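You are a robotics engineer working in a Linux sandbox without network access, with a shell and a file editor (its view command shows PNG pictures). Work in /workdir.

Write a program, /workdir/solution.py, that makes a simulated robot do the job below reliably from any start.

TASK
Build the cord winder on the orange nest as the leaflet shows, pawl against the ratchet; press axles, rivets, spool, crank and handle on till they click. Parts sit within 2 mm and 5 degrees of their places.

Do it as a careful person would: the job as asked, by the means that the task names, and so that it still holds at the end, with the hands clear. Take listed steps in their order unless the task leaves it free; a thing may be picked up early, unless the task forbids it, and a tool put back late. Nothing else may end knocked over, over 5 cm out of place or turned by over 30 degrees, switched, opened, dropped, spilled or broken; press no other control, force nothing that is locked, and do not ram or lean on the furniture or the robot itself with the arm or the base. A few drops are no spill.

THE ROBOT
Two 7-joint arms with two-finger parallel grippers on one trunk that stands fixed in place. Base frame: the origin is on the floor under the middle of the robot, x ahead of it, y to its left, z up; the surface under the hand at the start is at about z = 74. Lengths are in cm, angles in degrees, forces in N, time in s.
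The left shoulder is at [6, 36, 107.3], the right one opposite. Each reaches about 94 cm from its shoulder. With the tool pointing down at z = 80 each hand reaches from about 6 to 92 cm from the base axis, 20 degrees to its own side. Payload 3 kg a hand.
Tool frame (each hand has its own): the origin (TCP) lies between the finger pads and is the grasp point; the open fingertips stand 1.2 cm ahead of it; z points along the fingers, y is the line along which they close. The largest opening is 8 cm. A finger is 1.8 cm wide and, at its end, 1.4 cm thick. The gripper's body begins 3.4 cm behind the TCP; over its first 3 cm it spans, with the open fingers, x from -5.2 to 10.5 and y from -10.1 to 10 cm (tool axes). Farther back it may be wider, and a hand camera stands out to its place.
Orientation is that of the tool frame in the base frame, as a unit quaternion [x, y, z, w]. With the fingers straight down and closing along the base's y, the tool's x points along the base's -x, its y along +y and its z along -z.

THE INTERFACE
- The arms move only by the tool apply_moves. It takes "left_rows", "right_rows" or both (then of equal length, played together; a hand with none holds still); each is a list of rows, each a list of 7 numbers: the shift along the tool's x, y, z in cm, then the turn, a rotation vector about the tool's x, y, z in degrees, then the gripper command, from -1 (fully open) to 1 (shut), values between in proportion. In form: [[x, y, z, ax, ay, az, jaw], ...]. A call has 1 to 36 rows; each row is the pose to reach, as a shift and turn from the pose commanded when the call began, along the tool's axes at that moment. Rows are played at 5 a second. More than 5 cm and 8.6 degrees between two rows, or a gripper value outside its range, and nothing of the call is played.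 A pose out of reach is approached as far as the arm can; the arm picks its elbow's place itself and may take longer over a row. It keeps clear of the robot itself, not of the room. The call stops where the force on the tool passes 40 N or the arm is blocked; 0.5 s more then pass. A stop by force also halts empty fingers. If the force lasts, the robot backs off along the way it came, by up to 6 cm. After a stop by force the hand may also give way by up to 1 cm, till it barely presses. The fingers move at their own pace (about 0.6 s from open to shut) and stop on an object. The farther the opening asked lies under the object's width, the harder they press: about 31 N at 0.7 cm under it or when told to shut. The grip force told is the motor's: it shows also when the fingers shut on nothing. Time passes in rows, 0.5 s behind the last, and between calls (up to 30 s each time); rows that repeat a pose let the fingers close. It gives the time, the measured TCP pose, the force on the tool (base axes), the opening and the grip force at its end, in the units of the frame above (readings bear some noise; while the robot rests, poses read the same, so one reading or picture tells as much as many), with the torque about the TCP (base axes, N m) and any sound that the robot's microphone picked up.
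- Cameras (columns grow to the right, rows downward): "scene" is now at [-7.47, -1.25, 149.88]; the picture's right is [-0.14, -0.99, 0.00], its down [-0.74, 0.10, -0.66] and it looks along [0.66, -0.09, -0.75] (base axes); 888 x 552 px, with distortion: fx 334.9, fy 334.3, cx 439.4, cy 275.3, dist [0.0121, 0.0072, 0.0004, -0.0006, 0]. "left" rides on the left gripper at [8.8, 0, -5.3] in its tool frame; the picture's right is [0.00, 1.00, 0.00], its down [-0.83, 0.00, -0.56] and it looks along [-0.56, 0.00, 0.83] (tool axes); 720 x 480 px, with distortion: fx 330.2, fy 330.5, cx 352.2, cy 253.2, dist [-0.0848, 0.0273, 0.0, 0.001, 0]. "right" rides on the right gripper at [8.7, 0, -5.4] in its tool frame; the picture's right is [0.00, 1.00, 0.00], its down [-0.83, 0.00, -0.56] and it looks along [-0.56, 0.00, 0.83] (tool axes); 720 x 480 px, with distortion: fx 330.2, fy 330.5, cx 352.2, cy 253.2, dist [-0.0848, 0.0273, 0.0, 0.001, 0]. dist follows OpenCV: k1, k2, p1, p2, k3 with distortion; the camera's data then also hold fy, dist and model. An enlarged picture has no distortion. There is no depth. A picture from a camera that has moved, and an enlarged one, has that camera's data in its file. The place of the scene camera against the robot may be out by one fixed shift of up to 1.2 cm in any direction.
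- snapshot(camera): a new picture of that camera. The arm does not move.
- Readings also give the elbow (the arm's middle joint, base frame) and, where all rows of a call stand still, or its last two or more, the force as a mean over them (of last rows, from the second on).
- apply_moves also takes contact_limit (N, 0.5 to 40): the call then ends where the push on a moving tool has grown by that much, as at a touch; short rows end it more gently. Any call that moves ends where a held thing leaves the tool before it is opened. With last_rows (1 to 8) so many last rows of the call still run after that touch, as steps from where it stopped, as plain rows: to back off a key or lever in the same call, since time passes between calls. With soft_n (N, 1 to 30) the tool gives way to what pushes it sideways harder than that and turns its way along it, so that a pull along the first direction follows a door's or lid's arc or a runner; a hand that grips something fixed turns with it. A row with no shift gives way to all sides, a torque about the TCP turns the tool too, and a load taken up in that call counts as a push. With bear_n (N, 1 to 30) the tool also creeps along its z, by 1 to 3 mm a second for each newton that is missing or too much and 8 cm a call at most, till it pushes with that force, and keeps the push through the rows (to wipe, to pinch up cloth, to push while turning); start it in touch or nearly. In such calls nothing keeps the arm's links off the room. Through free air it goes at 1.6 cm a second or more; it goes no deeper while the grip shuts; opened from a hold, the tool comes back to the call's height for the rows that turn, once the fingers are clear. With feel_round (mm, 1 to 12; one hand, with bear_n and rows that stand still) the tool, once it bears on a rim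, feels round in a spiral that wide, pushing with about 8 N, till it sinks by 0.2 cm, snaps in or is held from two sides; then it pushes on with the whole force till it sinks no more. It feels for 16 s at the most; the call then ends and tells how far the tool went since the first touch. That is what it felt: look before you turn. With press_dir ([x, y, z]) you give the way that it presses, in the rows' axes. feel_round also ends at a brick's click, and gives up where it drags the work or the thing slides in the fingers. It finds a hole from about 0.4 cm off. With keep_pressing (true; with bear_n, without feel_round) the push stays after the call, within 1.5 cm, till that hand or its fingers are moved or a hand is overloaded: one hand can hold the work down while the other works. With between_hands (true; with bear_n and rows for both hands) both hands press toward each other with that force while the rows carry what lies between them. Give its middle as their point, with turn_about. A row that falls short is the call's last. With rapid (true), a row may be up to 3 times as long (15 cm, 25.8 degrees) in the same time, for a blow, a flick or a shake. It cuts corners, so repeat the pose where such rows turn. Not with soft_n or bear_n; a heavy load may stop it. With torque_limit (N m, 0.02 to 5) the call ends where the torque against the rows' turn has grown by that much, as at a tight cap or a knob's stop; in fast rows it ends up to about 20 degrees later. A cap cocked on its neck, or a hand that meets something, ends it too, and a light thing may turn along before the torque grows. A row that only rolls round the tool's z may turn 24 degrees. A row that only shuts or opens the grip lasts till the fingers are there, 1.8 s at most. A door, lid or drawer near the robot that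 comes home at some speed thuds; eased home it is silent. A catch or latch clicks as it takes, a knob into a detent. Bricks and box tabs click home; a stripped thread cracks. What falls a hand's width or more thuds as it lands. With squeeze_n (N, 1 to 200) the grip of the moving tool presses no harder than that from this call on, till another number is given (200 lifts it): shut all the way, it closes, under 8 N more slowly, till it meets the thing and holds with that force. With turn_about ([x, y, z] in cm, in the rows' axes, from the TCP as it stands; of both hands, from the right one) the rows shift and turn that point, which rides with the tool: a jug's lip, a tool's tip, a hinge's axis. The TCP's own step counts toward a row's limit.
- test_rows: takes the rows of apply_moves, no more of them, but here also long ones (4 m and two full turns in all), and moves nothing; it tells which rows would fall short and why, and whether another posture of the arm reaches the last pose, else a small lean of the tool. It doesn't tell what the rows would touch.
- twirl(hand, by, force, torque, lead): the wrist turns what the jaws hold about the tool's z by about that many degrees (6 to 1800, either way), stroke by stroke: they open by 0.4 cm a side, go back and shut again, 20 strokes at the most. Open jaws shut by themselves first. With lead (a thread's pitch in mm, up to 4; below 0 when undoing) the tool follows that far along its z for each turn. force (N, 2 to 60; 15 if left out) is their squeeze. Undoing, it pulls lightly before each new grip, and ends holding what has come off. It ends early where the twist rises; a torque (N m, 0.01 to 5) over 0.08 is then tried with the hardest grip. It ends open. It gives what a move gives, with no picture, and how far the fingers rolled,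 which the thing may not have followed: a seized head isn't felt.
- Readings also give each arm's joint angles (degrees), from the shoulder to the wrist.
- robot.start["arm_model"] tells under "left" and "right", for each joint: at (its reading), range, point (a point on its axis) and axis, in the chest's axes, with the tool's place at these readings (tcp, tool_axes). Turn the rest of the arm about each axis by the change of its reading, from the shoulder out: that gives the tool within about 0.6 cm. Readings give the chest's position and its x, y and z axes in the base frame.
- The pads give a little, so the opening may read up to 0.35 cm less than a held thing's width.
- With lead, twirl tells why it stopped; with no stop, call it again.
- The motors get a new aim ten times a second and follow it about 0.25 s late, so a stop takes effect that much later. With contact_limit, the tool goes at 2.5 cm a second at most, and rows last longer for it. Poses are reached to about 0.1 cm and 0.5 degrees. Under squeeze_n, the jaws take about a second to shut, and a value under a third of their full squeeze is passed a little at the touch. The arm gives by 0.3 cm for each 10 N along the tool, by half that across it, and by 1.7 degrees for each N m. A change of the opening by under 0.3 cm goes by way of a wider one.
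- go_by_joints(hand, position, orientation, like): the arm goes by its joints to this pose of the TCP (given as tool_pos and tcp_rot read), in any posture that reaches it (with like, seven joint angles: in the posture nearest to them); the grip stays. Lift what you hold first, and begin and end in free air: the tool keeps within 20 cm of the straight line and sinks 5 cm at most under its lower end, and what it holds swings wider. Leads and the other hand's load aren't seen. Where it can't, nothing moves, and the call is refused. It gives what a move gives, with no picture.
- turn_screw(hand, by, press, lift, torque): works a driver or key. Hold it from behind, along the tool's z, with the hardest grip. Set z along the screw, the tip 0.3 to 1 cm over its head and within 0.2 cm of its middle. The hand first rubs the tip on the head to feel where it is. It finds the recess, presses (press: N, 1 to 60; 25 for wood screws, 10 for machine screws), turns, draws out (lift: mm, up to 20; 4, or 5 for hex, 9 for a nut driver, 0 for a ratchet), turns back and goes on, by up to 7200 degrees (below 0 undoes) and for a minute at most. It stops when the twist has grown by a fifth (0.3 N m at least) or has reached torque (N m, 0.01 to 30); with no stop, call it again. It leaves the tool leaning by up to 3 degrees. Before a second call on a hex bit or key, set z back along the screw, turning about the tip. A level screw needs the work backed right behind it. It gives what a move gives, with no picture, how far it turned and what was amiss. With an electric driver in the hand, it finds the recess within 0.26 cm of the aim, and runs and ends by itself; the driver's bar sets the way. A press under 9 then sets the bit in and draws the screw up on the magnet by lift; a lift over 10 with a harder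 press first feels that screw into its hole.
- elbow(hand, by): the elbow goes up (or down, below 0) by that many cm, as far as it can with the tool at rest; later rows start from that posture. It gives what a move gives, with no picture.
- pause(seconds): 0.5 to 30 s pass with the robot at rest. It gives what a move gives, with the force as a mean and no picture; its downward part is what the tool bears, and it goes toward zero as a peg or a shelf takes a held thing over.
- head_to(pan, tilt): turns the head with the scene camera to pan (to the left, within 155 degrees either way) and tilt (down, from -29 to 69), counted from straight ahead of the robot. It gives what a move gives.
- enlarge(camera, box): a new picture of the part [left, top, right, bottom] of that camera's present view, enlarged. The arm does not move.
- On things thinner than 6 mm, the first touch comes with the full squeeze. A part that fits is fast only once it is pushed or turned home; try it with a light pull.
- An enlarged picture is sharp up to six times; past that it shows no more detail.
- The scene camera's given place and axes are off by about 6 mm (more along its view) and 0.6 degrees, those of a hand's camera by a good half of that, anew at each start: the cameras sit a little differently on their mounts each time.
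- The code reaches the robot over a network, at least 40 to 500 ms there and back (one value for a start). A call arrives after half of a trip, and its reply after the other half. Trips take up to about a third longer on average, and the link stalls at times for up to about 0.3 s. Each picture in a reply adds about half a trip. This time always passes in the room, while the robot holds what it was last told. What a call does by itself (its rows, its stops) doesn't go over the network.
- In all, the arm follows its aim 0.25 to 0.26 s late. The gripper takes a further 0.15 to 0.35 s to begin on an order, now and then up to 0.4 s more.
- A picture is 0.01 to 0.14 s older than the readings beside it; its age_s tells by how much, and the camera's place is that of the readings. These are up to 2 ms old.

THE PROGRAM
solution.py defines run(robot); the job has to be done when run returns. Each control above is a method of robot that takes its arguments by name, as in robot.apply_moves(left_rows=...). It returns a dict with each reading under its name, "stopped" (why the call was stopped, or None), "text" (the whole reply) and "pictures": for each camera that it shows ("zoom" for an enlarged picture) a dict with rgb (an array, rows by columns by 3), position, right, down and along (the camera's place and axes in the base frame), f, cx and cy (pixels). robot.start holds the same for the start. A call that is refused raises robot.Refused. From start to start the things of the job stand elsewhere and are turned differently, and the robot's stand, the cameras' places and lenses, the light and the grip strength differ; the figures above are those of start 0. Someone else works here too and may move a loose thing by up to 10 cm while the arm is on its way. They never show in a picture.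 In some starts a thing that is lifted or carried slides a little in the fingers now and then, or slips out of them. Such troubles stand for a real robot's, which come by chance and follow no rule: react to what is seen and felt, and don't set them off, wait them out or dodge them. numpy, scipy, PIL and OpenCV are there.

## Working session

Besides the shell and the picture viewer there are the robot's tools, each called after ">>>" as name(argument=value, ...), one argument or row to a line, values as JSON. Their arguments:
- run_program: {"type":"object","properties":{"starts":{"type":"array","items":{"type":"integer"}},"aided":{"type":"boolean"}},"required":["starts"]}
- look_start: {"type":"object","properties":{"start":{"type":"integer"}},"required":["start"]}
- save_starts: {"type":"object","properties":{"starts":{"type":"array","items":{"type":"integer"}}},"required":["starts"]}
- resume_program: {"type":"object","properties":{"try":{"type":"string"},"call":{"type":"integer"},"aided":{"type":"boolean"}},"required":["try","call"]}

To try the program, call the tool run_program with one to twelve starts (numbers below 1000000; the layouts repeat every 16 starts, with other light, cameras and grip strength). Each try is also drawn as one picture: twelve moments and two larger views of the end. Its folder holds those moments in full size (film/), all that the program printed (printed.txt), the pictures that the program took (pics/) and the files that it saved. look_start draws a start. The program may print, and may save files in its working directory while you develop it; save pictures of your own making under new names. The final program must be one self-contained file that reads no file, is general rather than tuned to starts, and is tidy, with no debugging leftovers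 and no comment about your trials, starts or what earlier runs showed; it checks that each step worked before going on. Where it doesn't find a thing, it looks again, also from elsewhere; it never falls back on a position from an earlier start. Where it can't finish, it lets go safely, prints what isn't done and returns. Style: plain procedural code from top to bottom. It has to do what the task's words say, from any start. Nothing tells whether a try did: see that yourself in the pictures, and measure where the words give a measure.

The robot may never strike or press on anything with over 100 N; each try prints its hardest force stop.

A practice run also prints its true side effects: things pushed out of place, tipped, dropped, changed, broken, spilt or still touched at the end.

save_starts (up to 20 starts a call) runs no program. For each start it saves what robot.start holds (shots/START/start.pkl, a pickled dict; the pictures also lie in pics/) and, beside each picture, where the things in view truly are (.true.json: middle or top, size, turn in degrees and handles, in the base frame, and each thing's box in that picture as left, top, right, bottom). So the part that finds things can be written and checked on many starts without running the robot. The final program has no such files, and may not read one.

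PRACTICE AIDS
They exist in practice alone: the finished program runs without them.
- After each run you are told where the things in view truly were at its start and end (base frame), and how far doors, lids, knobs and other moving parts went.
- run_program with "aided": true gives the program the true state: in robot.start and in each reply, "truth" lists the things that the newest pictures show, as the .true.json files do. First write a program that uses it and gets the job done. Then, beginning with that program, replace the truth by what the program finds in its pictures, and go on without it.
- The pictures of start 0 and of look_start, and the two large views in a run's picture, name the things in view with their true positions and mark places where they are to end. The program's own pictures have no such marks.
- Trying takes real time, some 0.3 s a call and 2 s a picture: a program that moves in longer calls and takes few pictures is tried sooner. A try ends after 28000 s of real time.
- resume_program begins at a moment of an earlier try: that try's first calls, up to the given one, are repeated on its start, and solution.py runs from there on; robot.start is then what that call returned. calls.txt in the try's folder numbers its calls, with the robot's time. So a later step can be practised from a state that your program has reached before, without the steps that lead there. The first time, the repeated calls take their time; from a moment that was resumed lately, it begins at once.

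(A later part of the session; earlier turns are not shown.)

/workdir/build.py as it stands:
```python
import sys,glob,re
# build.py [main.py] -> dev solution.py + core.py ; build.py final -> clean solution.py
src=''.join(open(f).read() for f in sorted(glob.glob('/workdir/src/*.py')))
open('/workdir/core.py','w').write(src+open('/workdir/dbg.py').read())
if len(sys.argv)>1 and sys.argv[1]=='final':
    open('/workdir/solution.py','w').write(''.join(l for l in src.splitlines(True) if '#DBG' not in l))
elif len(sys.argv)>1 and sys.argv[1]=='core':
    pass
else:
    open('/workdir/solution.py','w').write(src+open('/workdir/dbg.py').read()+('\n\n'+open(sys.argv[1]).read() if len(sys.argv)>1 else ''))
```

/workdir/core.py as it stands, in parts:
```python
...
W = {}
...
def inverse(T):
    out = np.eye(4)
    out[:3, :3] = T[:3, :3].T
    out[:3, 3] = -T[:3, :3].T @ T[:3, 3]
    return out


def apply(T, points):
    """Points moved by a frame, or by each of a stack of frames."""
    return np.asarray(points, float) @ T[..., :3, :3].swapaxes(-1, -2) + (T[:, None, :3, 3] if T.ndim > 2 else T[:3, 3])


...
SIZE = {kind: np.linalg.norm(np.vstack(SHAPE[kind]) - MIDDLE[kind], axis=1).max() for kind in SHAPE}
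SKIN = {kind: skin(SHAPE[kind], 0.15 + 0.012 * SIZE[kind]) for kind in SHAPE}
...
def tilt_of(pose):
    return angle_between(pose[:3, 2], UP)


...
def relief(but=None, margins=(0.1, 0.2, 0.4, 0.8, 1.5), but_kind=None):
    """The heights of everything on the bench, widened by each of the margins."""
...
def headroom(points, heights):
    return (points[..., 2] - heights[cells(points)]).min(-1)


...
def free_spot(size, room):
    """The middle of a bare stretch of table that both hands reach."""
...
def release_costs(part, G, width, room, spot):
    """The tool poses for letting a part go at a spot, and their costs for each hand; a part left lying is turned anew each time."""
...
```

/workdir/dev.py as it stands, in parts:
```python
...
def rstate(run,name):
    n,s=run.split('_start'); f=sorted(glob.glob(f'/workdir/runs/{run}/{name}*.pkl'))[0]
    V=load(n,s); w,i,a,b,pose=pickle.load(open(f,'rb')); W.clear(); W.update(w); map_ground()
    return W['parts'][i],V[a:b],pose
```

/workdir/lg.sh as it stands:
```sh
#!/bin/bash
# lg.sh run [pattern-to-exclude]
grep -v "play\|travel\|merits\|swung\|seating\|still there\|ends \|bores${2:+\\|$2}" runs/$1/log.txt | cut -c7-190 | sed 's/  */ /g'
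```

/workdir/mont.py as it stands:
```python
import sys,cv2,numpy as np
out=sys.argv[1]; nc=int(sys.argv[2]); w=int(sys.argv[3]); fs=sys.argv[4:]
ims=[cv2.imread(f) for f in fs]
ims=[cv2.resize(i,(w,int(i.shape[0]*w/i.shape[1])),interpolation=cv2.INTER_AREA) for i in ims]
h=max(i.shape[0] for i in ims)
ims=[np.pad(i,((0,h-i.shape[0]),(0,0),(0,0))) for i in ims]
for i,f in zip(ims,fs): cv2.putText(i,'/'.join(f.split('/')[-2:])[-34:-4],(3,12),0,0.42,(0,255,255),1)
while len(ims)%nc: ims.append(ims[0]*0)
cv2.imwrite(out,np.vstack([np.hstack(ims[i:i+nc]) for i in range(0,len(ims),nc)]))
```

```bash
cd /workdir && cat src/35_fit.py src/40_survey.py
```

```text
# ---------------------------------------------------------------- fitting shapes to pictures

FLAT = np.eye(6)[[0, 1, 5]]
LEVEL = np.eye(6)[[0, 1, 2, 5]]
FINE = (0.15, 0.1, 0.07, 0.05)
SIGHT_STEPS = 0.15 * np.arange(1, 13)[:, None] ** 1.4


def concealed(view, points):
    """Which points lie behind known things, as a camera sees them."""
    sight = view["T"][:3, 3] - points
    lines = points[:, None] + (sight / np.linalg.norm(sight, axis=1)[:, None])[:, None] * SIGHT_STEPS
    return (view["heights"][cells(lines)] > np.maximum(lines[..., 2], W["table"]) + 0.1).any(1)


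def outline(view, pieces, pose, count):
    """Points on the visible outline of a shape, with their pixels and outward normals, and the shape's mask."""
    into_camera = inverse(view["T"]) @ pose
    mask, starts, ends = np.zeros(view["rgb"].shape[:2], np.uint8), [], []
    for piece in pieces:
        local = apply(into_camera, piece)
        pixels = local[:, :2] / local[:, 2:] * view["f"] + view["centre"]
        order = cv2.convexHull(np.float32(pixels), returnPoints=False)[:, 0]
        cv2.fillConvexPoly(mask, np.int32(np.round(pixels[order] * 16)), 1, shift=4)
        starts.append(local[order])
        ends.append(local[np.r_[order[1:], order[0]]])
    starts, ends = np.vstack(starts), np.vstack(ends)
    runs = ends[:, :2] / ends[:, 2:] - starts[:, :2] / starts[:, 2:]
    lengths = np.linalg.norm(runs, axis=1) + 1e-12
    along = np.interp((np.arange(count) + 0.5) / count * lengths.sum(), np.r_[0, np.cumsum(lengths)], np.arange(len(runs) + 1))
    edge = along.astype(int)
    local = starts[edge] + (ends - starts)[edge] * (along - edge)[:, None]
    normals = runs[edge, ::-1] * [1, -1] / lengths[edge, None]
    pixels = local[:, :2] / local[:, 2:] * view["f"] + view["centre"]
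    points = apply(view["T"], local)
    keep_these = (sample(mask, pixels + 2 * normals) == 0) & in_picture(view, pixels, 2) & ~concealed(view, points)
    return points[keep_these], pixels[keep_these], normals[keep_these], mask


def edge_offsets(view, pixels, normals, reach, sharp):
    """How far out from each outline point the picture shows the part's edge, in pixels, and how clearly."""
    span, width = int(np.ceil(reach / view["cell"])), max(2, int(round(min(reach, 0.22) / view["cell"])))
    lines = pixels[:, None] + normals[:, None] * (np.arange(-span - width, span + width) + 0.5)[:, None]
    sums = np.pad(np.cumsum(sample(view["like"], lines, cv2.BORDER_CONSTANT), 1), ((0, 0), (1, 0))) / width
    inner, outer = sums[:, width:-width] - sums[:, :-2 * width], sums[:, 2 * width:] - sums[:, width:-width]
    response = np.sqrt(np.clip(inner + 0.05, 0, 1) * np.clip(0.05 - outer, 0, 1)) - 0.05
    if sharp:
        colours = sample(view["smooth"], lines)
        steps = np.linalg.norm(np.diff(colours, axis=1), axis=2)[:, width - 1:2 * span + width] * view["grain"]
        free = sample(view["free"], lines[:, width - 1:2 * span + width], cv2.BORDER_CONSTANT) > 0.99
        response = (0.6 * np.maximum(response, 0) + 0.4 + 0.1 * (inner - outer)) * steps / (steps + 0.4) * free
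    offsets = np.arange(-span, span + 1)
    response = np.maximum(response, 0) * np.exp(-0.5 * (offsets / span) ** 2)
    best = np.clip(response.argmax(1), 1, 2 * span - 1)
    before, peak, after = (response[np.arange(len(best)), best + k] for k in (-1, 0, 1))
    return offsets[best] + np.clip((before - after) / (2 * (before - 2 * peak + after) - 1e-9), -1, 1), peak


def fit(kind, pose, views, reaches, freedom=np.eye(6), sharp=False, pieces=None):
    """Moves a pose till the shape's outline lies on the part's edges; freedom spans the shifts and turns allowed."""
    pieces = pieces or SHAPE[kind]
    for reach in reaches:
        pivot, slopes, gaps, weights = apply(pose, MIDDLE[kind]), [], [], []
        for view in views:
            points, pixels, normals, _ = outline(view, pieces, pose, 100 + 25 * int(SIZE[kind]) + 12 * len(pieces))
            if len(points):
                offsets, clear = edge_offsets(view, pixels, normals, reach, sharp)
                depth = (points - view["T"][:3, 3]) @ view["T"][:3, 2]
                outward = np.c_[normals, -(normals * (pixels - view["centre"])).sum(1) / view["f"]] @ view["T"][:3, :3].T
                slopes.append(np.c_[outward, np.cross(points - pivot, outward) / SIZE[kind]] @ freedom.T)
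                gaps.append(offsets * depth / view["f"])
                weights.append(clear)
        if not slopes:
            break
        slopes, gaps, weights = np.vstack(slopes), np.concatenate(gaps), np.concatenate(weights)
        step = np.zeros(len(freedom))
        for _ in range(3):
            trust = weights / (1 + ((gaps - slopes @ step) / (0.3 * reach)) ** 2)
            step = np.linalg.solve((slopes.T * trust) @ slopes + 0.3 * np.eye(len(step)), (slopes.T * trust) @ gaps)
        step = step @ freedom
        pose = shift(pivot + step[:3]) @ turn(np.degrees(step[3:] / SIZE[kind])) @ shift(-pivot) @ pose
    return pose


def agreement(kind, pose, views, pieces=None):
    """How well a shape at a pose covers what looks like the part, and nothing else (0 to 1)."""
    body = apply(pose, SKIN[kind][::1 + len(SKIN[kind]) // 300])
    hits = misses = 1e-9
    for view in views:
        mask = paint(np.zeros(view["like"].shape, np.uint8), view, pieces or SHAPE[kind], pose, 1)
        near = cv2.dilate(mask, np.ones((2 * int(0.7 / view["cell"]) + 1,) * 2, np.uint8)) > mask
        inside = view["like"][mask > 0]
        against = np.maximum(-inside, 0).sum() - len(inside) * concealed(view, body).mean()
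        hits += np.maximum(inside, 0).sum() * view["cell"] ** 2
        misses += (max(against, 0) + np.maximum(view["like"][near], 0).sum() + 0.05 * len(inside)) * view["cell"] ** 2
    return hits / (hits + misses)


def crispness(kind, pose, views, pieces=None):
    """How much of a shape's outline lies on sharp edges in the pictures (0 to 1)."""
    total, count = 0, 1e-9
    for view in views:
        _, pixels, normals, _ = outline(view, pieces or SHAPE[kind], pose, 400 if pieces else 200)
        if len(pixels):
            lines = pixels[:, None] + normals[:, None] * np.arange(-4.5, 5)[:, None] * max(1, 0.02 / view["cell"])
            steps = np.linalg.norm(np.diff(sample(view["smooth"], lines), axis=1), axis=2)
            steps = np.maximum(steps[:, 3:6].max(1) - 0.7 * np.minimum(steps[:, 0], steps[:, -1]), 0)
            free = sample(view["free"], lines, cv2.BORDER_CONSTANT).min(1) > 0.99
            rarity = free / ((normals @ normals.T) ** 8).sum(1)
            total, count = total + rarity @ (steps ** 2 / (steps ** 2 + 0.15 ** 2)), count + rarity.sum()
    return total / count


def merit(kind, pose, views):
    return (agreement(kind, pose, views) + crispness(kind, pose, views)) / 2 - 0.3 * max(implausibility(kind, pose) - 0.1, 0)


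def patches(kind, point, views, cell, slack=1.2, but=None):
    """The surroundings of a point in some pictures, prepared for the fit of a part."""
    radius = SIZE[kind] + slack + 0.6
    out = [patch(view, point, radius, int(2 * radius / cell)) for view in views]
    heights = relief(but, [0.1], "cover")[0.1]
    for view in out:
        likeness(view, COLOUR[kind], but)
        view["heights"] = heights
        view["smooth"] = cv2.GaussianBlur(np.sqrt(np.float32(view["rgb"])), (0, 0), 0.8 * view["grain"])
    return out


def attitudes(kind):
    """The ways in which a part may lie, as turns."""
    spins = [0] if kind in ROUND else range(0, 360, 30)
    out = [spin(angle) for angle in spins]
    if kind in ("case", "cover"):
        return [spin(angle) for angle in range(0, 360, 10)]
    if kind != "spacer":
        out += [spin(angle) @ turn([180, 0, 0]) for angle in spins]
    if kind in ROUND:
        tilts = {"axle": (65, 95), "blue": (30, 65, 120), "yellow": (30, 70, 110), "green": (30, 65)}.get(kind, (35, 90))
        return out + [spin(angle) @ turn([tilt, 0, 0]) for tilt in tilts for angle in range(0, 360, 30 if tilt > 40 else 60)]
    arm = spin(-24 if kind == "pawl" else 180)
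    return out + [spin(angle) @ turn(tip) @ arm for tip in ([0, 90, 0], [0, -90, 0], [-24, 0, 0]) for angle in spins]


def level_under(point):
    """The height of the table or the plate under a point."""
    x, y, _ = apply(inverse(W["nest"]), point)
    on_plate = any(p[0, 0] < x < p[-1, 0] and p[0, 1] < y < p[-1, 1] for p in (NEST, *TRAYS, OTHER_KIT[0]))
    return W["table"] + PLATE * on_plate


def implausibility(kind, pose):
    """How far a pose sinks into the bench or floats over it, in cm."""
    points = apply(inverse(W["nest"]) @ pose, SKIN[kind])
    gaps = points[:, 2] + PLATE
    for piece in (NEST, *TRAYS, OTHER_KIT[0], *PINS):
        inset = np.array([0.1, 0.1, 0]) * (len(piece) > 8)
        outside = np.maximum(piece.min(0) + inset - points, points - piece.max(0) + inset)
        gaps = np.minimum(gaps, outside.max(1))
    return max(-gaps.min(), min(gaps.min(), 0.5))


def settled(kind, pose):
    """The nearest pose in which a part rests on a level surface, on a face that lies under its middle."""
    middle, corners = apply(pose, MIDDLE[kind]), np.vstack(SHAPE[kind])
    faces = ConvexHull(apply(pose, corners) - middle).equations
    face = faces[np.argmin(faces[:, 3] / np.minimum(faces[:, 2], -1e-6))]
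    pose = shift(middle) @ swing(face[:3], -UP) @ shift(-middle) @ pose
    return shift(0, 0, level_under(middle) - apply(pose, corners)[:, 2].min()) @ pose


def search(kind, point, views, tries=3, guess=None):
    """The likely poses of a part whose middle is near a point: one that stands upright, and some others."""
    def best(poses, count):
        return sorted(poses, key=lambda pose: -merit(kind, pose, views))[:count]

    poses = [shift(point) @ attitude @ shift(-MIDDLE[kind]) for attitude in attitudes(kind)]
    poses.sort(key=lambda pose: -agreement(kind, pose, views))
    standing = [settled(kind, pose) for pose in poses if tilt_of(pose) < 1][:2 * tries]
    standing = best([fit(kind, fit(kind, pose, views, (0.8, 0.5), FLAT), views, (0.3, 0.2), FLAT, True) for pose in standing], 1)
    if kind in ("case", "cover"):
        return standing
    poses = best([fit(kind, pose, views, (0.7, 0.4), LEVEL) for pose in poses[:3 * tries]], tries) + [guess] * (guess is not None)
    return standing + [fit(kind, fit(kind, pose, views, (0.5, 0.3)), views, (0.3, 0.2, 0.15), sharp=True) for pose in poses]


def likeliest(kind, poses, views):
    """The merit and the pose of the best of some poses, of which the first stands upright."""
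    merits = [merit(kind, pose, views) + 0.05 * (k == 0) for k, pose in enumerate(poses)]
    log("merits", kind, [(round(tilt_of(pose)), round(float(m), 2)) for pose, m in zip(poses, merits)])  #DBG
    return max(merits), poses[np.argmax(merits)]


# ---------------------------------------------------------------- finding the parts

def lumps(views):
    """The points of each lump that all pictures agree to be like a part, largest first."""
    cell, heights = 0.2, np.arange(0.25, 9.5 if "change" in views[0] else 4.3, 0.4)
    pros, cons = np.zeros((2, len(heights), 331, 501), np.float32)
    for view in views:
        if view["like"].max() > 0:
            for layer, height in enumerate(heights):
                frame = W["nest"] @ shift(0, -3, height - PLATE)
                corners = np.float32([[0, 0], [500, 0], [0, 330], [500, 330]])
                toward = apply(inverse(view["T"]) @ frame, np.c_[corners[:3] * cell - [50, 33], np.zeros(3)])
                camera = np.array([[view["f"], 0, view["centre"][0]], [0, view["f"], view["centre"][1]], [0, 0, 1]])
                warp = camera @ np.c_[(toward[1] - toward[0]) / 500, (toward[2] - toward[0]) / 330, toward[0]]
                like = view["like"] if height > PLATE else view["like"] * view["open"]
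                seen = cv2.warpPerspective(like, warp, (501, 331), flags=cv2.INTER_LINEAR | cv2.WARP_INVERSE_MAP)
                pros[layer] += np.maximum(seen, 0)
                cons[layer] += np.maximum(-seen, 0)
    labels = ndimage.label((pros > 1.5) & (pros > min(4, len(views) / 2) * cons), np.ones((3, 3, 3)))[0]
    found = []
    for index, box in enumerate(ndimage.find_objects(labels)):
        layers, rows, columns = (np.argwhere(labels[box] == index + 1) + [axis.start for axis in box]).T
        points = apply(W["nest"], np.c_[columns * cell - 50, rows * cell - 36, heights[layers] - PLATE])
        if len(points) >= 6:
            found.append(points)
    return sorted(found, key=len, reverse=True)


def best_views(views, point, count=4):
    """The pictures that show a point best, from different sides."""
    chosen = []
    usable = [view for view in views if in_picture(view, project(view, point), 8)
              and sample(view["free"], project(view, point[None]))[0] > 0.5]

    def worth(view):
        ray = point - view["T"][:3, 3]
        apart = min([angle_between(ray, point - other["T"][:3, 3]) for other in chosen] + [45])
        return apart / 45 - np.linalg.norm(ray) / 40 - 0.5 * (angle_between(ray, -UP) < 15)

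    while usable and len(chosen) < count:
        chosen.append(usable.pop(int(np.argmax([worth(view) for view in usable]))))
    return chosen


def lacking(kind):
    return [part for part in W["parts"] if part["kind"] == kind and part["pose"] is None]


def halves(points):
    """The two ends of a lump that may be two parts in touch."""
    along = (points - points.mean(0))[:, :2]
    along = along @ np.linalg.eigh(along.T @ along)[1][:, 1]
    return [half for half in (points[along < 0], points[along > 0]) if len(half) > 10]


def readings(points, kinds, views):
    """The best merit and middle of a lump, and its merit and pose as a part of each kind that it may be."""
    point, volume = points.mean(0), len(points) * 0.016
    own, offers = best_views(views, point), {}
    for kind in kinds:
        least, most = VOLUME[kind]
        if least < volume < most and len(own) > 1:
            point[2] = level_under(point) + MIDDLE[kind][2] if kind in ("case", "cover") else points[:, 2].mean()
            near = patches(kind, point, own, 0.05 + 0.005 * SIZE[kind])
            offers[kind] = likeliest(kind, search(kind, point, near), near)
    if not offers:
        return 0, point, offers
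    kind = max(offers, key=lambda name: offers[name][0])
    return offers[kind][0], apply(offers[kind][1], MIDDLE[kind]), offers


def identify(views, kinds, colour):
    """Gives the lumps of one colour to those parts of some kinds that have no known place."""
    kinds = [kind for kind in kinds if lacking(kind)]
    if not kinds:
        return
    for view in views:
        likeness(view, colour)
    wanted, found = [part for kind in kinds for part in lacking(kind)], lumps(views)[:sum(COUNT[kind] for kind in kinds) + 7]
    places = [readings(points, kinds, views) for points in found]
    if sum(place[0] > 0.8 for place in places) < len(wanted):
        places += [readings(half, kinds, views) for points, place in zip(found, places) if place[0] < 0.8 for half in halves(points)]
    places = sorted([place for place in places if place[0] > 0], key=lambda place: -place[0])
    places = [offers for k, (_, middle, offers) in enumerate(places)
              if all(np.linalg.norm(middle - other) > 1 for _, other, _ in places[:k])]
    gains = np.array([[max(offers.get(part["kind"], [0])[0] - 0.4, 0) for offers in places] for part in wanted])
    for row, column in zip(*linear_sum_assignment(gains, maximize=True)):
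        if gains[row, column] > 0:
            wanted[row]["score"], wanted[row]["pose"] = places[column][wanted[row]["kind"]]


def survey():
    """Pictures of the whole bench, from other places each time."""
    views, askew = [], (1, 0, -1)[W["searches"] % 3]
    for hand in SIDE:
        park(OTHER[hand])
        for ahead, aside, yaw, pitch in ((-20, 32, 0, 0), (-20, 10, 0, 0), (0, 10, 0, 0), (0, 32, 0, 0),
                                         (12, 32, 180, -12), (12, 10, 180, -12), (-6, 10, 180, -12), (-6, 32, 180, -12)):
            T = tool_frame(W["nest"][:3, 3] + [ahead - 3 * askew, aside * SIDE[hand], 22], (12 * askew - yaw) * SIDE[hand], pitch)
            while not reachable(hand, T, 2) and T[0, 3] > 40:
                T[0, 3] -= 1
            views.append(look(hand, T))
    return views


def find_parts(views):
    for kinds, colour in ((["blue"], "blue"), (["green"], "green"), (["yellow", "spacer"], "yellow"),
                          (["handle"], "red"), (["case"], "plain"), (["spool"], "spool"), (["cover"], "clear"),
                          (["crank", "pawl", "rivet", "axle"], "plain")):
        identify(views, kinds, colour)


VOLUME = {"case": (30, 400), "cover": (60, 900), "blue": (5, 80), "green": (4, 60), "yellow": (5, 60), "spacer": (0.09, 5),
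          "spool": (10, 120), "handle": (1, 20), "crank": (1.5, 40), "pawl": (0.2, 9), "rivet": (0.09, 6), "axle": (0.09, 6)}
```

```bash
cd /workdir && python3 build.py core >/dev/null; cat > e.py <<'E'
from dev import *
part,views,pose=rstate('027_start45','o049_hand')
for p in W['parts']:
    if p['pose'] is not None and p['kind'] in('blue','green','spool','pawl','case','yellow'): print(p['kind'],np.round(p['pose'][:3,3],2),round(tilt_of(p['pose'])),'hand' in p)
room=relief()
spot=free_spot(SIZE['case'],room);print(spot,SIZE['case'])
poses,costs=release_costs(part,part['grip'],part['width'],room,spot)
print(np.round(costs['left'],2))
T=poses[np.argmin(costs['left'])];P=T@inverse(part['grip']);print(P)
print(headroom(apply(P,SKIN['case'][::9]),room[0.4]),headroom(apply(P,SKIN['case']),room[0.4]),len(SKIN['case']))
print(W['table'])
E
timeout 300 python3 e.py; grep -n "FOUND" runs/027_start45/log.txt | cut -c1-400; sed -n 200,223p runs/027_start45/log.txt | cut -c1-170
```

```text
case [84.89 15.65 74.05] 0 True
spool [53.01 -8.09 74.06] 0 False
blue [59.54 -1.89 74.05] 0 False
green [51.48  0.32 74.09] 0 False
yellow [ 76.17 -41.61  74.05] 0 False
pawl [50.66 11.89 74.05] 0 False
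[56.9    7.5   74.048] 8.455489908615093
[ inf  inf  inf  inf  inf 2.83 3.23  inf  inf  inf  inf  inf  inf  inf  inf  inf  inf  inf 0.57  inf  inf  inf  inf  inf]
[[ 0.004  0.986 -0.166 57.016]
 [-0.999 -0.004 -0.045  7.531]
 [-0.045  0.166  0.985 74.874]
 [ 0.     0.     0.     1.   ]]
-0.00891896824013827 -0.03168356205041789 10824
74.04785063302812
92:[ 229   132 v33] FOUND case 1.01 spool 0.99 blue 0.97 green 0.91 yellow 0.99 handle 0.99 spacer 0.94 spacer 0.91 cover 0.91 crank 0.94 pawl 0.94 rivet 0.93 rivet 0.93 rivet 0.91 rivet 0.93 axle 0.92 axle 0.90 axle 0.87 axle 0.85
[ 364   325 v49] SET DOWN case 0.57 [58.6 14.4 78. ]
[ 369   325 v49] travel right [43.96, -38.0, 104.07] miss [-0.04  0.    0.02] [ -3 -27   0 151   0  56  -3] w 7.98  
[ 372   330 v49] travel left [58.57, 14.4, 83.39] miss [-0.01 -0.01 -0.05] [ 17  31   2 109  11  56  26] w 0.91  
[ 373   332 v49] play left 1 {'contact_limit': 4.0} [58.61, 14.4, 82.61] miss [ 0.04 -0.   -0.05] F [0.1, 0.4, -0.3] w 0.91  
[ 373   333 v49] play left 1 {'contact_limit': 4.0} [58.57, 14.42, 81.94] miss [ 0.01  0.02 -0.01] F [0.2, 0.4, 0.4] w 0.91  
[ 374   334 v49] play left 1 {'contact_limit': 4.0} [58.51, 14.41, 81.19] miss [-0.05  0.01 -0.03] F [-0.5, -0.7, -1.6] w 0.91  
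[ 375   335 v49] play left 1 {'contact_limit': 4.0} [58.63, 14.37, 80.46] miss [ 0.05 -0.02 -0.04] F [1.0, 0.2, -0.6] w 0.91  
[ 376   336 v49] play left 1 {'contact_limit': 4.0} [58.55, 14.37, 79.73] miss [-0.01 -0.04 -0.05] F [0.3, 0.2, -0.4] w 0.91  
[ 377   337 v49] play left 1 {'contact_limit': 4.0} [58.56, 14.39, 79.07] miss [-0.01 -0.03  0.01] F [-0.2, -0.9, -0.5] w 0.91  
[ 378   338 v49] play left 1 {'contact_limit': 4.0} [58.57, 14.4, 78.25] miss [-0.01 -0.03 -0.06] F [-0.1, -0.7, -0.3] w 0.91  
[ 379   339 v49] play left 1 {'contact_limit': 2} [58.56, 14.38, 78.13] miss [-0.01 -0.02 -0.04] F [-0.5, -0.5, -0.5] w 0.91  
[ 379   340 v49] play left 1 {'contact_limit': 2} [58.57, 14.38, 78.15] miss [-0.01 -0.03  0.05] F [-0.3, 0.7, -0.6] w 0.91  
[ 380   340 v49] play left 1 {'contact_limit': 2} [58.57, 14.38, 78.09] miss [-0.01 -0.05  0.1 ] F [-0.8, -0.5, -0.7] w 0.91 stopped in row 1 (left hand): the force on th
[ 381   341 v49] play left 2 {} [58.57, 14.38, 78.09] miss [0. 0. 0.] F [-0.8, -0.5, 0.7] w 2.03  
[ 382   343 v49] play left 7 {} [59.75, 14.67, 81.42] miss [ 0.02 -0.    0.04] F [0.9, 0.8, -0.7] w 2.03  
[ 383   345 v49] play left 1 {} [59.74, 14.67, 83.35] miss [ 0.01 -0.   -0.03] F [0.5, 0.6, 0.1] w 2.03  
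[ 384   346 v49] travel left [48.06, 2.43, 86.86] miss [-0.03  0.01  0.02] [ 44  16  -4 132 -25  29  92] w 2.03  
[ 385   348 v49] play left 2 {} [48.09, 2.43, 86.85] miss [0.   0.01 0.01] F [-0.4, -0.1, 0.6] w 8.0  
[ 388   351 v50] travel left [51.83, 16.31, 86.86] miss [0.03 0.04 0.02] [ 16  10   7 143  26  15 -60] w 8.0  
[ 391   357 v51] travel left [59.67, 8.26, 91.81] miss [ 0.01  0.03 -0.03] [  28   20   -1  114    0   44 -138] w 8.0  
[ 393   361 v52] merits case [(0, 0.99)]
[ 394   361 v52] merits case [(0, 0.97)]
[ 394   361 v52] ends case [np.float64(0.289), np.float64(0.059)]
[ 394   361 v52] LOCATE case 0.88 [57.03  7.56 74.05] 0 TRUTH d [ 0.03 -0.04 -0.25] tilt 0.0/2 yaw -90.3/-90.0
```

```bash
cd /workdir && ./lg.sh 027_start41 "sink\|press\|RSS\|calib" | cut -c1-150 | awk '/CHECKPOINT s14|CHECKP.*s14/{f=1} f' | head -90; grep -n CHECKP runs/027_start41/log.txt | cut -c1-80 | tail -5
```

```text
 2458 v262] CHECKPOINT s14 call 1643
 2480 v265] LOCATE rivet 0.84 [55.71 27.35 74.02] 0 TRUTH d [0.01 0.05 0.07] tilt 0.0/0 yaw -90.0/152.0
 2480 v265] PICK rivet left cost 1.81 w 1.28 lean 0 tip [0. 0. 1.15]
 2507 v268] IN HAND rivet score 0.92 moved(tool) [ 0.039 0. -0.128] [0. 0. 0.] TRUTH d [-0.03 -0.01 0.09] tilt 0.2/3 yaw 180.0/63.0
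 2530 v268] LOWER rivet 0.75 False
 2530 v268] MOUNTED rivet 0.75 False
 2555 v271] LOCATE rivet 0.81 [ 62.07 -15.47 78.66] 0 TRUTH d [-0.03 0.03 0.01] tilt 0.4/0 yaw -90.0/17.0
 2555 v271] PUSH DOWN rivet
 2596 v274] SITS rivet [ 0.06 0.04 -0.05] -2.3 agree 0.93 crisp 0.97 TRUTH d [ 0. -0.01 0.02] tilt 0.0/0 yaw -93.1/18.0
 2596 v274] CASE [0.02 0.03 0. ] -0.23 0.47 0.94 TRUTH d [0.04 0.01 0.02] tilt 0.0/0 yaw -90.3/-90.0
 2596 v274] CHECKPOINT s15 call 1729
 2612 v277] LOCATE crank 0.82 [ 78.02 -39.69 74.02] 0 
 2612 v277] PICK crank right cost 1.44 w 0.56 lean 0 tip [ 0. -2.9 1.75]
 2648 v280] IN HAND crank score 0.9 moved(tool) [ 0.068 -0.05 0.027] [-0. -0. 0.4] 
 2648 v280] SET DOWN crank 0.19 [48.2 -4.7 77. ]
 2683 v283] LOCATE crank 0.86 [50.66 -3.23 74.02] 0 
 2683 v283] PICK crank right cost 1.17 w 2.16 lean 0 tip [0. 0. 0.25]
 2710 v286] IN HAND crank score 0.95 moved(tool) [ 0.095 -0.022 -0.042] [-1.4 2. 0.2] 
 2731 v286] LOWER crank -0.03 True
 2734 v286] MOUNTED crank -0.03 True
 2757 v289] SITS crank [-0.1 0.06 -0.03] -0.6 agree 0.92 crisp 0.94 
 2757 v289] CASE [-0.022 0.048 0. ] -0.2 0.48 0.95 TRUTH d [0.06 0.05 0.02] tilt 0.0/0 yaw -90.2/-90.0
 2757 v289] CHECKPOINT s16 call 1832
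 2772 v292] LOCATE spool 0.92 [ 65.77 -32.97 75.22] 0 
 2772 v292] PICK spool right cost 0.44 w 4.4 lean 0 tip [-0. 0. 0.35]
 2798 v295] IN HAND spool score 0.95 moved(tool) [ 0.025 -0.019 0.126] [-1. -2.4 1. ] 
 2820 v295] LOWER spool -0.1 True
 2822 v295] MOUNTED spool -0.1 True
 2842 v298] SITS spool [-0.01 0.01 -0.12] 1.2 agree 0.43 crisp 0.12 
 2842 v298] LOCATE spool 0.3 [ 64.37 -10. 75.22] 0 
 2842 v298] TROUBLE Trouble('the spool cannot be gripped where it lies') 
 2868 v301] LOCATE spool 0.33 [64.39 -9.89 75.22] 0 
 2868 v301] TROUBLE Trouble('the spool cannot be gripped where it lies') 
 2894 v304] LOCATE spool 0.35 [64.41 -9.81 75.22] 0 
 2894 v304] TROUBLE Trouble('the spool cannot be gripped where it lies') 
 2919 v307] LOCATE spool 0.35 [64.39 -9.8 75.22] 0 
 2919 v307] TROUBLE Trouble('the spool cannot be gripped where it lies') 
 2944 v310] LOCATE spool 0.34 [64.43 -9.82 75.22] 0 
 2944 v310] TROUBLE Trouble('the spool cannot be gripped where it lies') 
 2970 v313] LOCATE spool 0.34 [64.36 -9.77 75.22] 0 
 2970 v313] TROUBLE Trouble('the spool cannot be gripped where it lies') 
 2995 v316] LOCATE spool 0.33 [64.34 -9.75 75.22] 0 
 2995 v316] TROUBLE Trouble('the spool cannot be gripped where it lies') 
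 2995 v316] Traceback (most recent call last):
 "solution.py", line 2410, in guarded
)
^
 "solution.py", line 2423, in main
stall(*step)
~~~~~^^^^^^^
 "solution.py", line 2287, in install
ise Trouble(next((str(trouble) for trouble in troubles[::-1] if trouble), f"the {kind} is lost or does not go in"))
ath>.Trouble: the spool cannot be gripped where it lies

 2995 v316] CHECKPOINT crash call 1957
1592:[1856  2354 v253] CHECKPOINT s13 call 1574
1666:[1935  2458 v262] CHECKPOINT s14 call 1643
1759:[2044  2596 v274] CHECKPOINT s15 call 1729
1868:[2158  2757 v289] CHECKPOINT s16 call 1832
2003:[2381  2995 v316] CHECKPOINT crash call 1957
```

```bash
cd /workdir && sed -n 1895,1950p runs/027_start41/log.txt | cut -c1-190; python3 mont.py pics/a.png 1 1800 runs/027_start41/o289_seat_crank.jpg runs/027_start41/o298_seat_spool.jpg; ls runs/027_start41/film
```

```text
[2187  2798 v295] IN HAND spool score 0.95 moved(tool) [ 0.025 -0.019  0.126] [-1.  -2.4  1. ] 
[2187  2798 v295] seating spool 0.05
[2191  2798 v295] travel left [44.0, 38.07, 104.01] miss [ 0.    0.07 -0.01] [ -3 -27   0 151   0  56  -3] w 7.99  
[2191  2803 v295] play right 2 {} [49.71, -2.84, 85.43] miss [ 0.01 -0.13 -0.14] F [0.1, -0.3, -1.8] w 4.09  
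[2192  2804 v295] travel right [64.09, -10.26, 85.6] miss [ 0.06 -0.03  0.03] [ 23  31   0 107  -4  41 -63] w 4.09  
[2193  2805 v295] travel right [64.09, -10.24, 84.26] miss [ 0.06 -0.01  0.02] [ 23  32   0 107  -4  40 -63] w 4.09  
[2194  2806 v295] play right 1 {'contact_limit': 4.0} [64.15, -10.32, 83.57] miss [ 0.08 -0.08  0.03] F [0.7, -0.1, -0.4] w 4.09  
[2194  2807 v295] play right 1 {'contact_limit': 4.0} [64.13, -10.28, 82.81] miss [ 0.11 -0.08  0.01] F [0.0, -0.4, -1.2] w 4.09  
[2195  2808 v295] play right 1 {'contact_limit': 4.0} [63.94, -10.27, 82.15] miss [-0.02 -0.09  0.07] F [-0.7, 0.0, -0.6] w 4.09  
[2196  2809 v295] play right 1 {'contact_limit': 4.0} [63.93, -10.27, 82.03] miss [-0.07 -0.11 -0.03] F [0.6, -0.1, -0.3] w 4.09  
[2196  2809 v295] play right 1 {'contact_limit': 4.0} [63.94, -10.16, 82.16] miss [-0.09 -0.01  0.07] F [0.0, 0.3, -0.3] w 4.09  
[2197  2810 v295] play right 1 {'contact_limit': 4.0} [63.93, -10.17, 82.01] miss [-0.14  0.   -0.05] F [0.5, -0.1, -1.3] w 4.09  
[2197  2811 v295]    sink 1.27 [-0.1   0.06] [ 0.5 -0.1 -1.3] 
[2197  2811 v295] play right 3 {} [64.02, -10.17, 81.81] miss [-0.05  0.   -0.05] F [0.1, 0.4, 0.0] w 4.09  
[2197  2812 v295]    sink 1.07 [-0.01  0.06] [ 0.23 -0.2  -0.47] 
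[2198  2812 v295] play right 3 {} [64.04, -10.17, 81.6] miss [-0.03  0.   -0.06] F [-0.3, 0.2, -0.5] w 4.09  
[2198  2813 v295]    sink 0.86 [0.01 0.06] [ 0.01  0.26 -0.34] 
[2200  2813 v295] play right 3 {} [64.15, -10.17, 81.41] miss [ 0.08  0.   -0.05] F [0.7, 0.2, -1.1] w 4.09  
[2200  2815 v295]    sink 0.67 [0.12 0.06] [-0.1  -0.32 -0.03] 
[2202  2815 v295] play right 3 {} [64.11, -10.16, 81.25] miss [ 0.04  0.01 -0.01] F [-0.2, 0.1, -0.4] w 4.09  
[2202  2816 v295]    sink 0.51 [0.08 0.07] [-0.01  0.1  -0.15] 
[2204  2816 v295] play right 3 {} [64.11, -10.16, 81.1] miss [0.04 0.01 0.04] F [-0.3, 0.1, -0.4] w 4.09  
[2204  2817 v295]    sink 0.36 [0.08 0.07] [ 0.01 -0.12 -0.31] 
[2207  2817 v295] play right 3 {} [64.1, -10.22, 80.81] miss [ 0.03 -0.05 -0.05] F [-0.5, -0.1, 0.4] w 4.09  
[2207  2818 v295]    sink 0.07 [0.07 0.01] [-0.52 -0.03  0.81] 
[2210  2818 v295] play right 3 {} [64.06, -10.08, 80.64] miss [-0.01  0.09 -0.02] F [-4.4, -1.4, 3.8] w 4.09  {'heard': 'snap'}
[2210  2820 v295]    sink -0.10 [0.03 0.15] [-2.48 -1.03  3.5 ] snap
[2210  2820 v295] LOWER spool -0.1 True
[2214  2820 v295] play right 4 {} [64.06, -10.11, 80.65] miss [ 0.02  0.08 -0.13] F [-2.8, 1.2, 1.5] w 4.09  
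[2217  2821 v295] play right 4 {} [64.04, -10.13, 80.73] miss [ 0.01 -0.04  0.04] F [-0.9, -0.3, -1.3] w 4.09  
[2217  2822 v295] MOUNTED spool -0.1 True
[2220  2822 v295] play right 2 {} [64.05, -10.14, 80.74] miss [ 0.01 -0.01  0.01] F [0.2, 0.5, 0.5] w 5.11  
[2225  2824 v295] play right 8 {} [63.92, -9.95, 84.28] miss [-0.08  0.05  0.04] F [0.8, 0.0, -2.6] w 5.14  
[2238  2826 v295] travel right [65.63, -8.0, 91.76] miss [-0.05  0.02 -0.05] [  22   28    2  101   -1   49 -168] w 5.14  
[2240  2829 v295] play right 2 {} [65.66, -8.01, 91.74] miss [-0.02  0.01 -0.07] F [0.8, -0.3, -1.6] w 7.97  
[2261  2832 v296] travel right [56.96, -12.6, 87.41] miss [ 0.   -0.06 -0.13] [ 23  16   1 134   2  14  -8] w 7.97  
[2278  2838 v297] travel right [59.9, -1.43, 87.51] miss [-0.04 -0.02 -0.03] [ 39  30  -4 105 -16  46 107] w 7.97  
[2282  2842 v298] SITS spool [-0.01  0.01 -0.12] 1.2 agree 0.43 crisp 0.12 
[2282  2842 v298] merits spool [(0, 0.45), (93, 0.25), (87, 0.25), (87, 0.24), (94, 0.24), (3, 0.22)]
[2283  2842 v298] merits spool [(0, 0.38), (94, 0.23), (87, 0.23), (87, 0.21), (96, 0.23), (4, 0.22)]
[2283  2842 v298] bores spool [0.    0.007] 0
[2283  2842 v298] LOCATE spool 0.3 [ 64.37 -10.    75.22] 0 
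[2284  2842 v298] TROUBLE Trouble('the spool cannot be gripped where it lies') 
[2301  2846 v298] play right 8 {} [59.88, -1.45, 92.65] miss [-0.04 -0.04  0.18] F [-0.1, -0.6, 0.1] w 7.97  {'heard': 'thud'}
[2304  2849 v298] travel right [65.68, -8.05, 91.77] miss [-0.   -0.03 -0.04] [  22   28    2  101   -1   49 -168] w 7.97  
[2307  2857 v299] travel right [56.98, -12.54, 87.55] miss [0.02 0.   0.01] [ 24  16   0 134   4  15  -9] w 7.97  
[2309  2863 v300] travel right [59.98, -1.41, 87.55] miss [0.04 0.   0.01] [ 39  31  -4 105 -16  46 107] w 7.97  
[2311  2868 v301] merits spool [(0, 0.47), (178, 0.37), (4, 0.38), (36, 0.33), (33, 0.29), (5, 0.39)]
[2311  2868 v301] merits spool [(0, 0.43), (177, 0.31), (5, 0.34), (36, 0.26), (35, 0.26), (6, 0.34)]
[2311  2868 v301] bores spool [0.    0.069] 0
[2311  2868 v301] LOCATE spool 0.33 [64.39 -9.89 75.22] 0 
[2313  2868 v301] TROUBLE Trouble('the spool cannot be gripped where it lies') 
[2315  2872 v301] play right 8 {} [60.01, -1.52, 92.6] miss [ 0.04 -0.11  0.03] F [-0.4, 0.0, -0.2] w 7.97  
[2317  2874 v301] travel right [65.7, -7.99, 91.82] miss [0.02 0.03 0.01] [  23   28    2  101   -1   49 -168] w 7.97  
[2321  2883 v302] travel right [56.94, -12.57, 87.5] miss [-0.02 -0.03 -0.04] [ 24  16   0 135   4  14  -9] w 7.97  
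[2323  2889 v303] travel right [59.91, -1.48, 87.54] miss [-0.03 -0.07 -0.  ] [ 38  30  -4 105 -16  46 107] w 7.97  
00_0s.png
01_49s.png
02_135s.png
03_256s.png
04_491s.png
05_757s.png
06_1040s.png
07_1288s.png
08_1769s.png
09_2175s.png
10_2820s.png
11_3006s.png
```

View /workdir/pics/a.png

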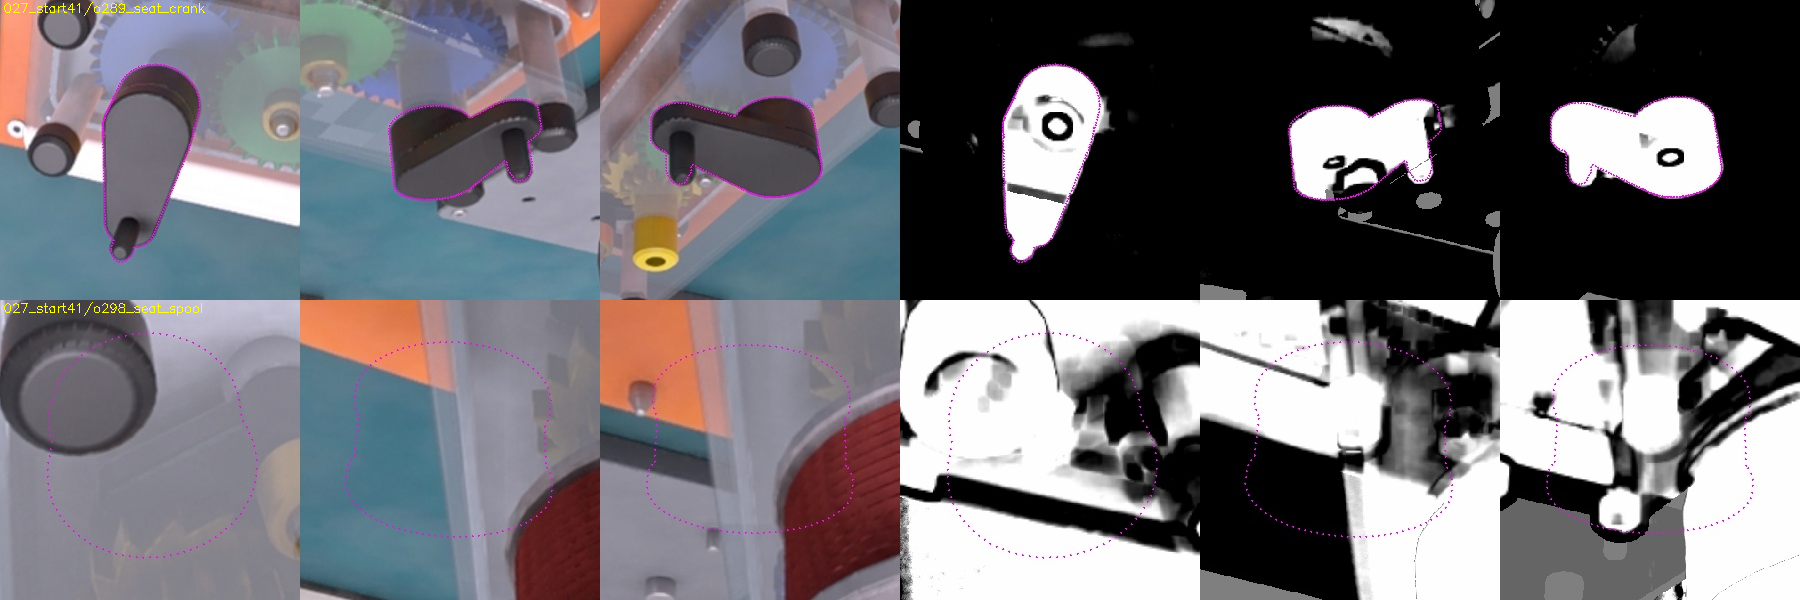

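```bash
cd /workdir && ls runs/027_start41/pics | sort -n | tail -75 | grep png | head -20; python3 - <<'E'
import glob,os,cv2,numpy as np
d='runs/027_start41'
fs=sorted(glob.glob(d+'/pics/*zoom.png'),key=lambda f:int(os.path.basename(f).split('_')[0]))
print(len(fs))
sel=fs[-23:-15]
ims=[cv2.resize(cv2.imread(f),(500,500*cv2.imread(f).shape[0]//cv2.imread(f).shape[1])) for f in sel]
h=max(i.shape[0] for i in ims)
ims=[np.pad(i,((0,h-i.shape[0]),(0,0),(0,0))) for i in ims]
cv2.imwrite('pics/a.png',np.vstack([np.hstack(ims[:4]),np.hstack(ims[4:])]))
print(sel)
E
```

```text
1832_zoom.png
1833_zoom.png
1848_zoom.png
1852_zoom.png
1855_zoom.png
1858_zoom.png
1874_zoom.png
1875_zoom.png
1898_zoom.png
1901_zoom.png
1904_zoom.png
1907_zoom.png
1910_zoom.png
1913_zoom.png
1916_zoom.png
1931_zoom.png
1932_zoom.png
1958_zoom.png
1961_zoom.png
1964_zoom.png
316
['runs/027_start41/pics/1931_zoom.png', 'runs/027_start41/pics/1932_zoom.png', 'runs/027_start41/pics/1958_zoom.png', 'runs/027_start41/pics/1961_zoom.png', 'runs/027_start41/pics/1964_zoom.png', 'runs/027_start41/pics/1969_zoom.png', 'runs/027_start41/pics/1972_zoom.png', 'runs/027_start41/pics/1975_zoom.png']
```

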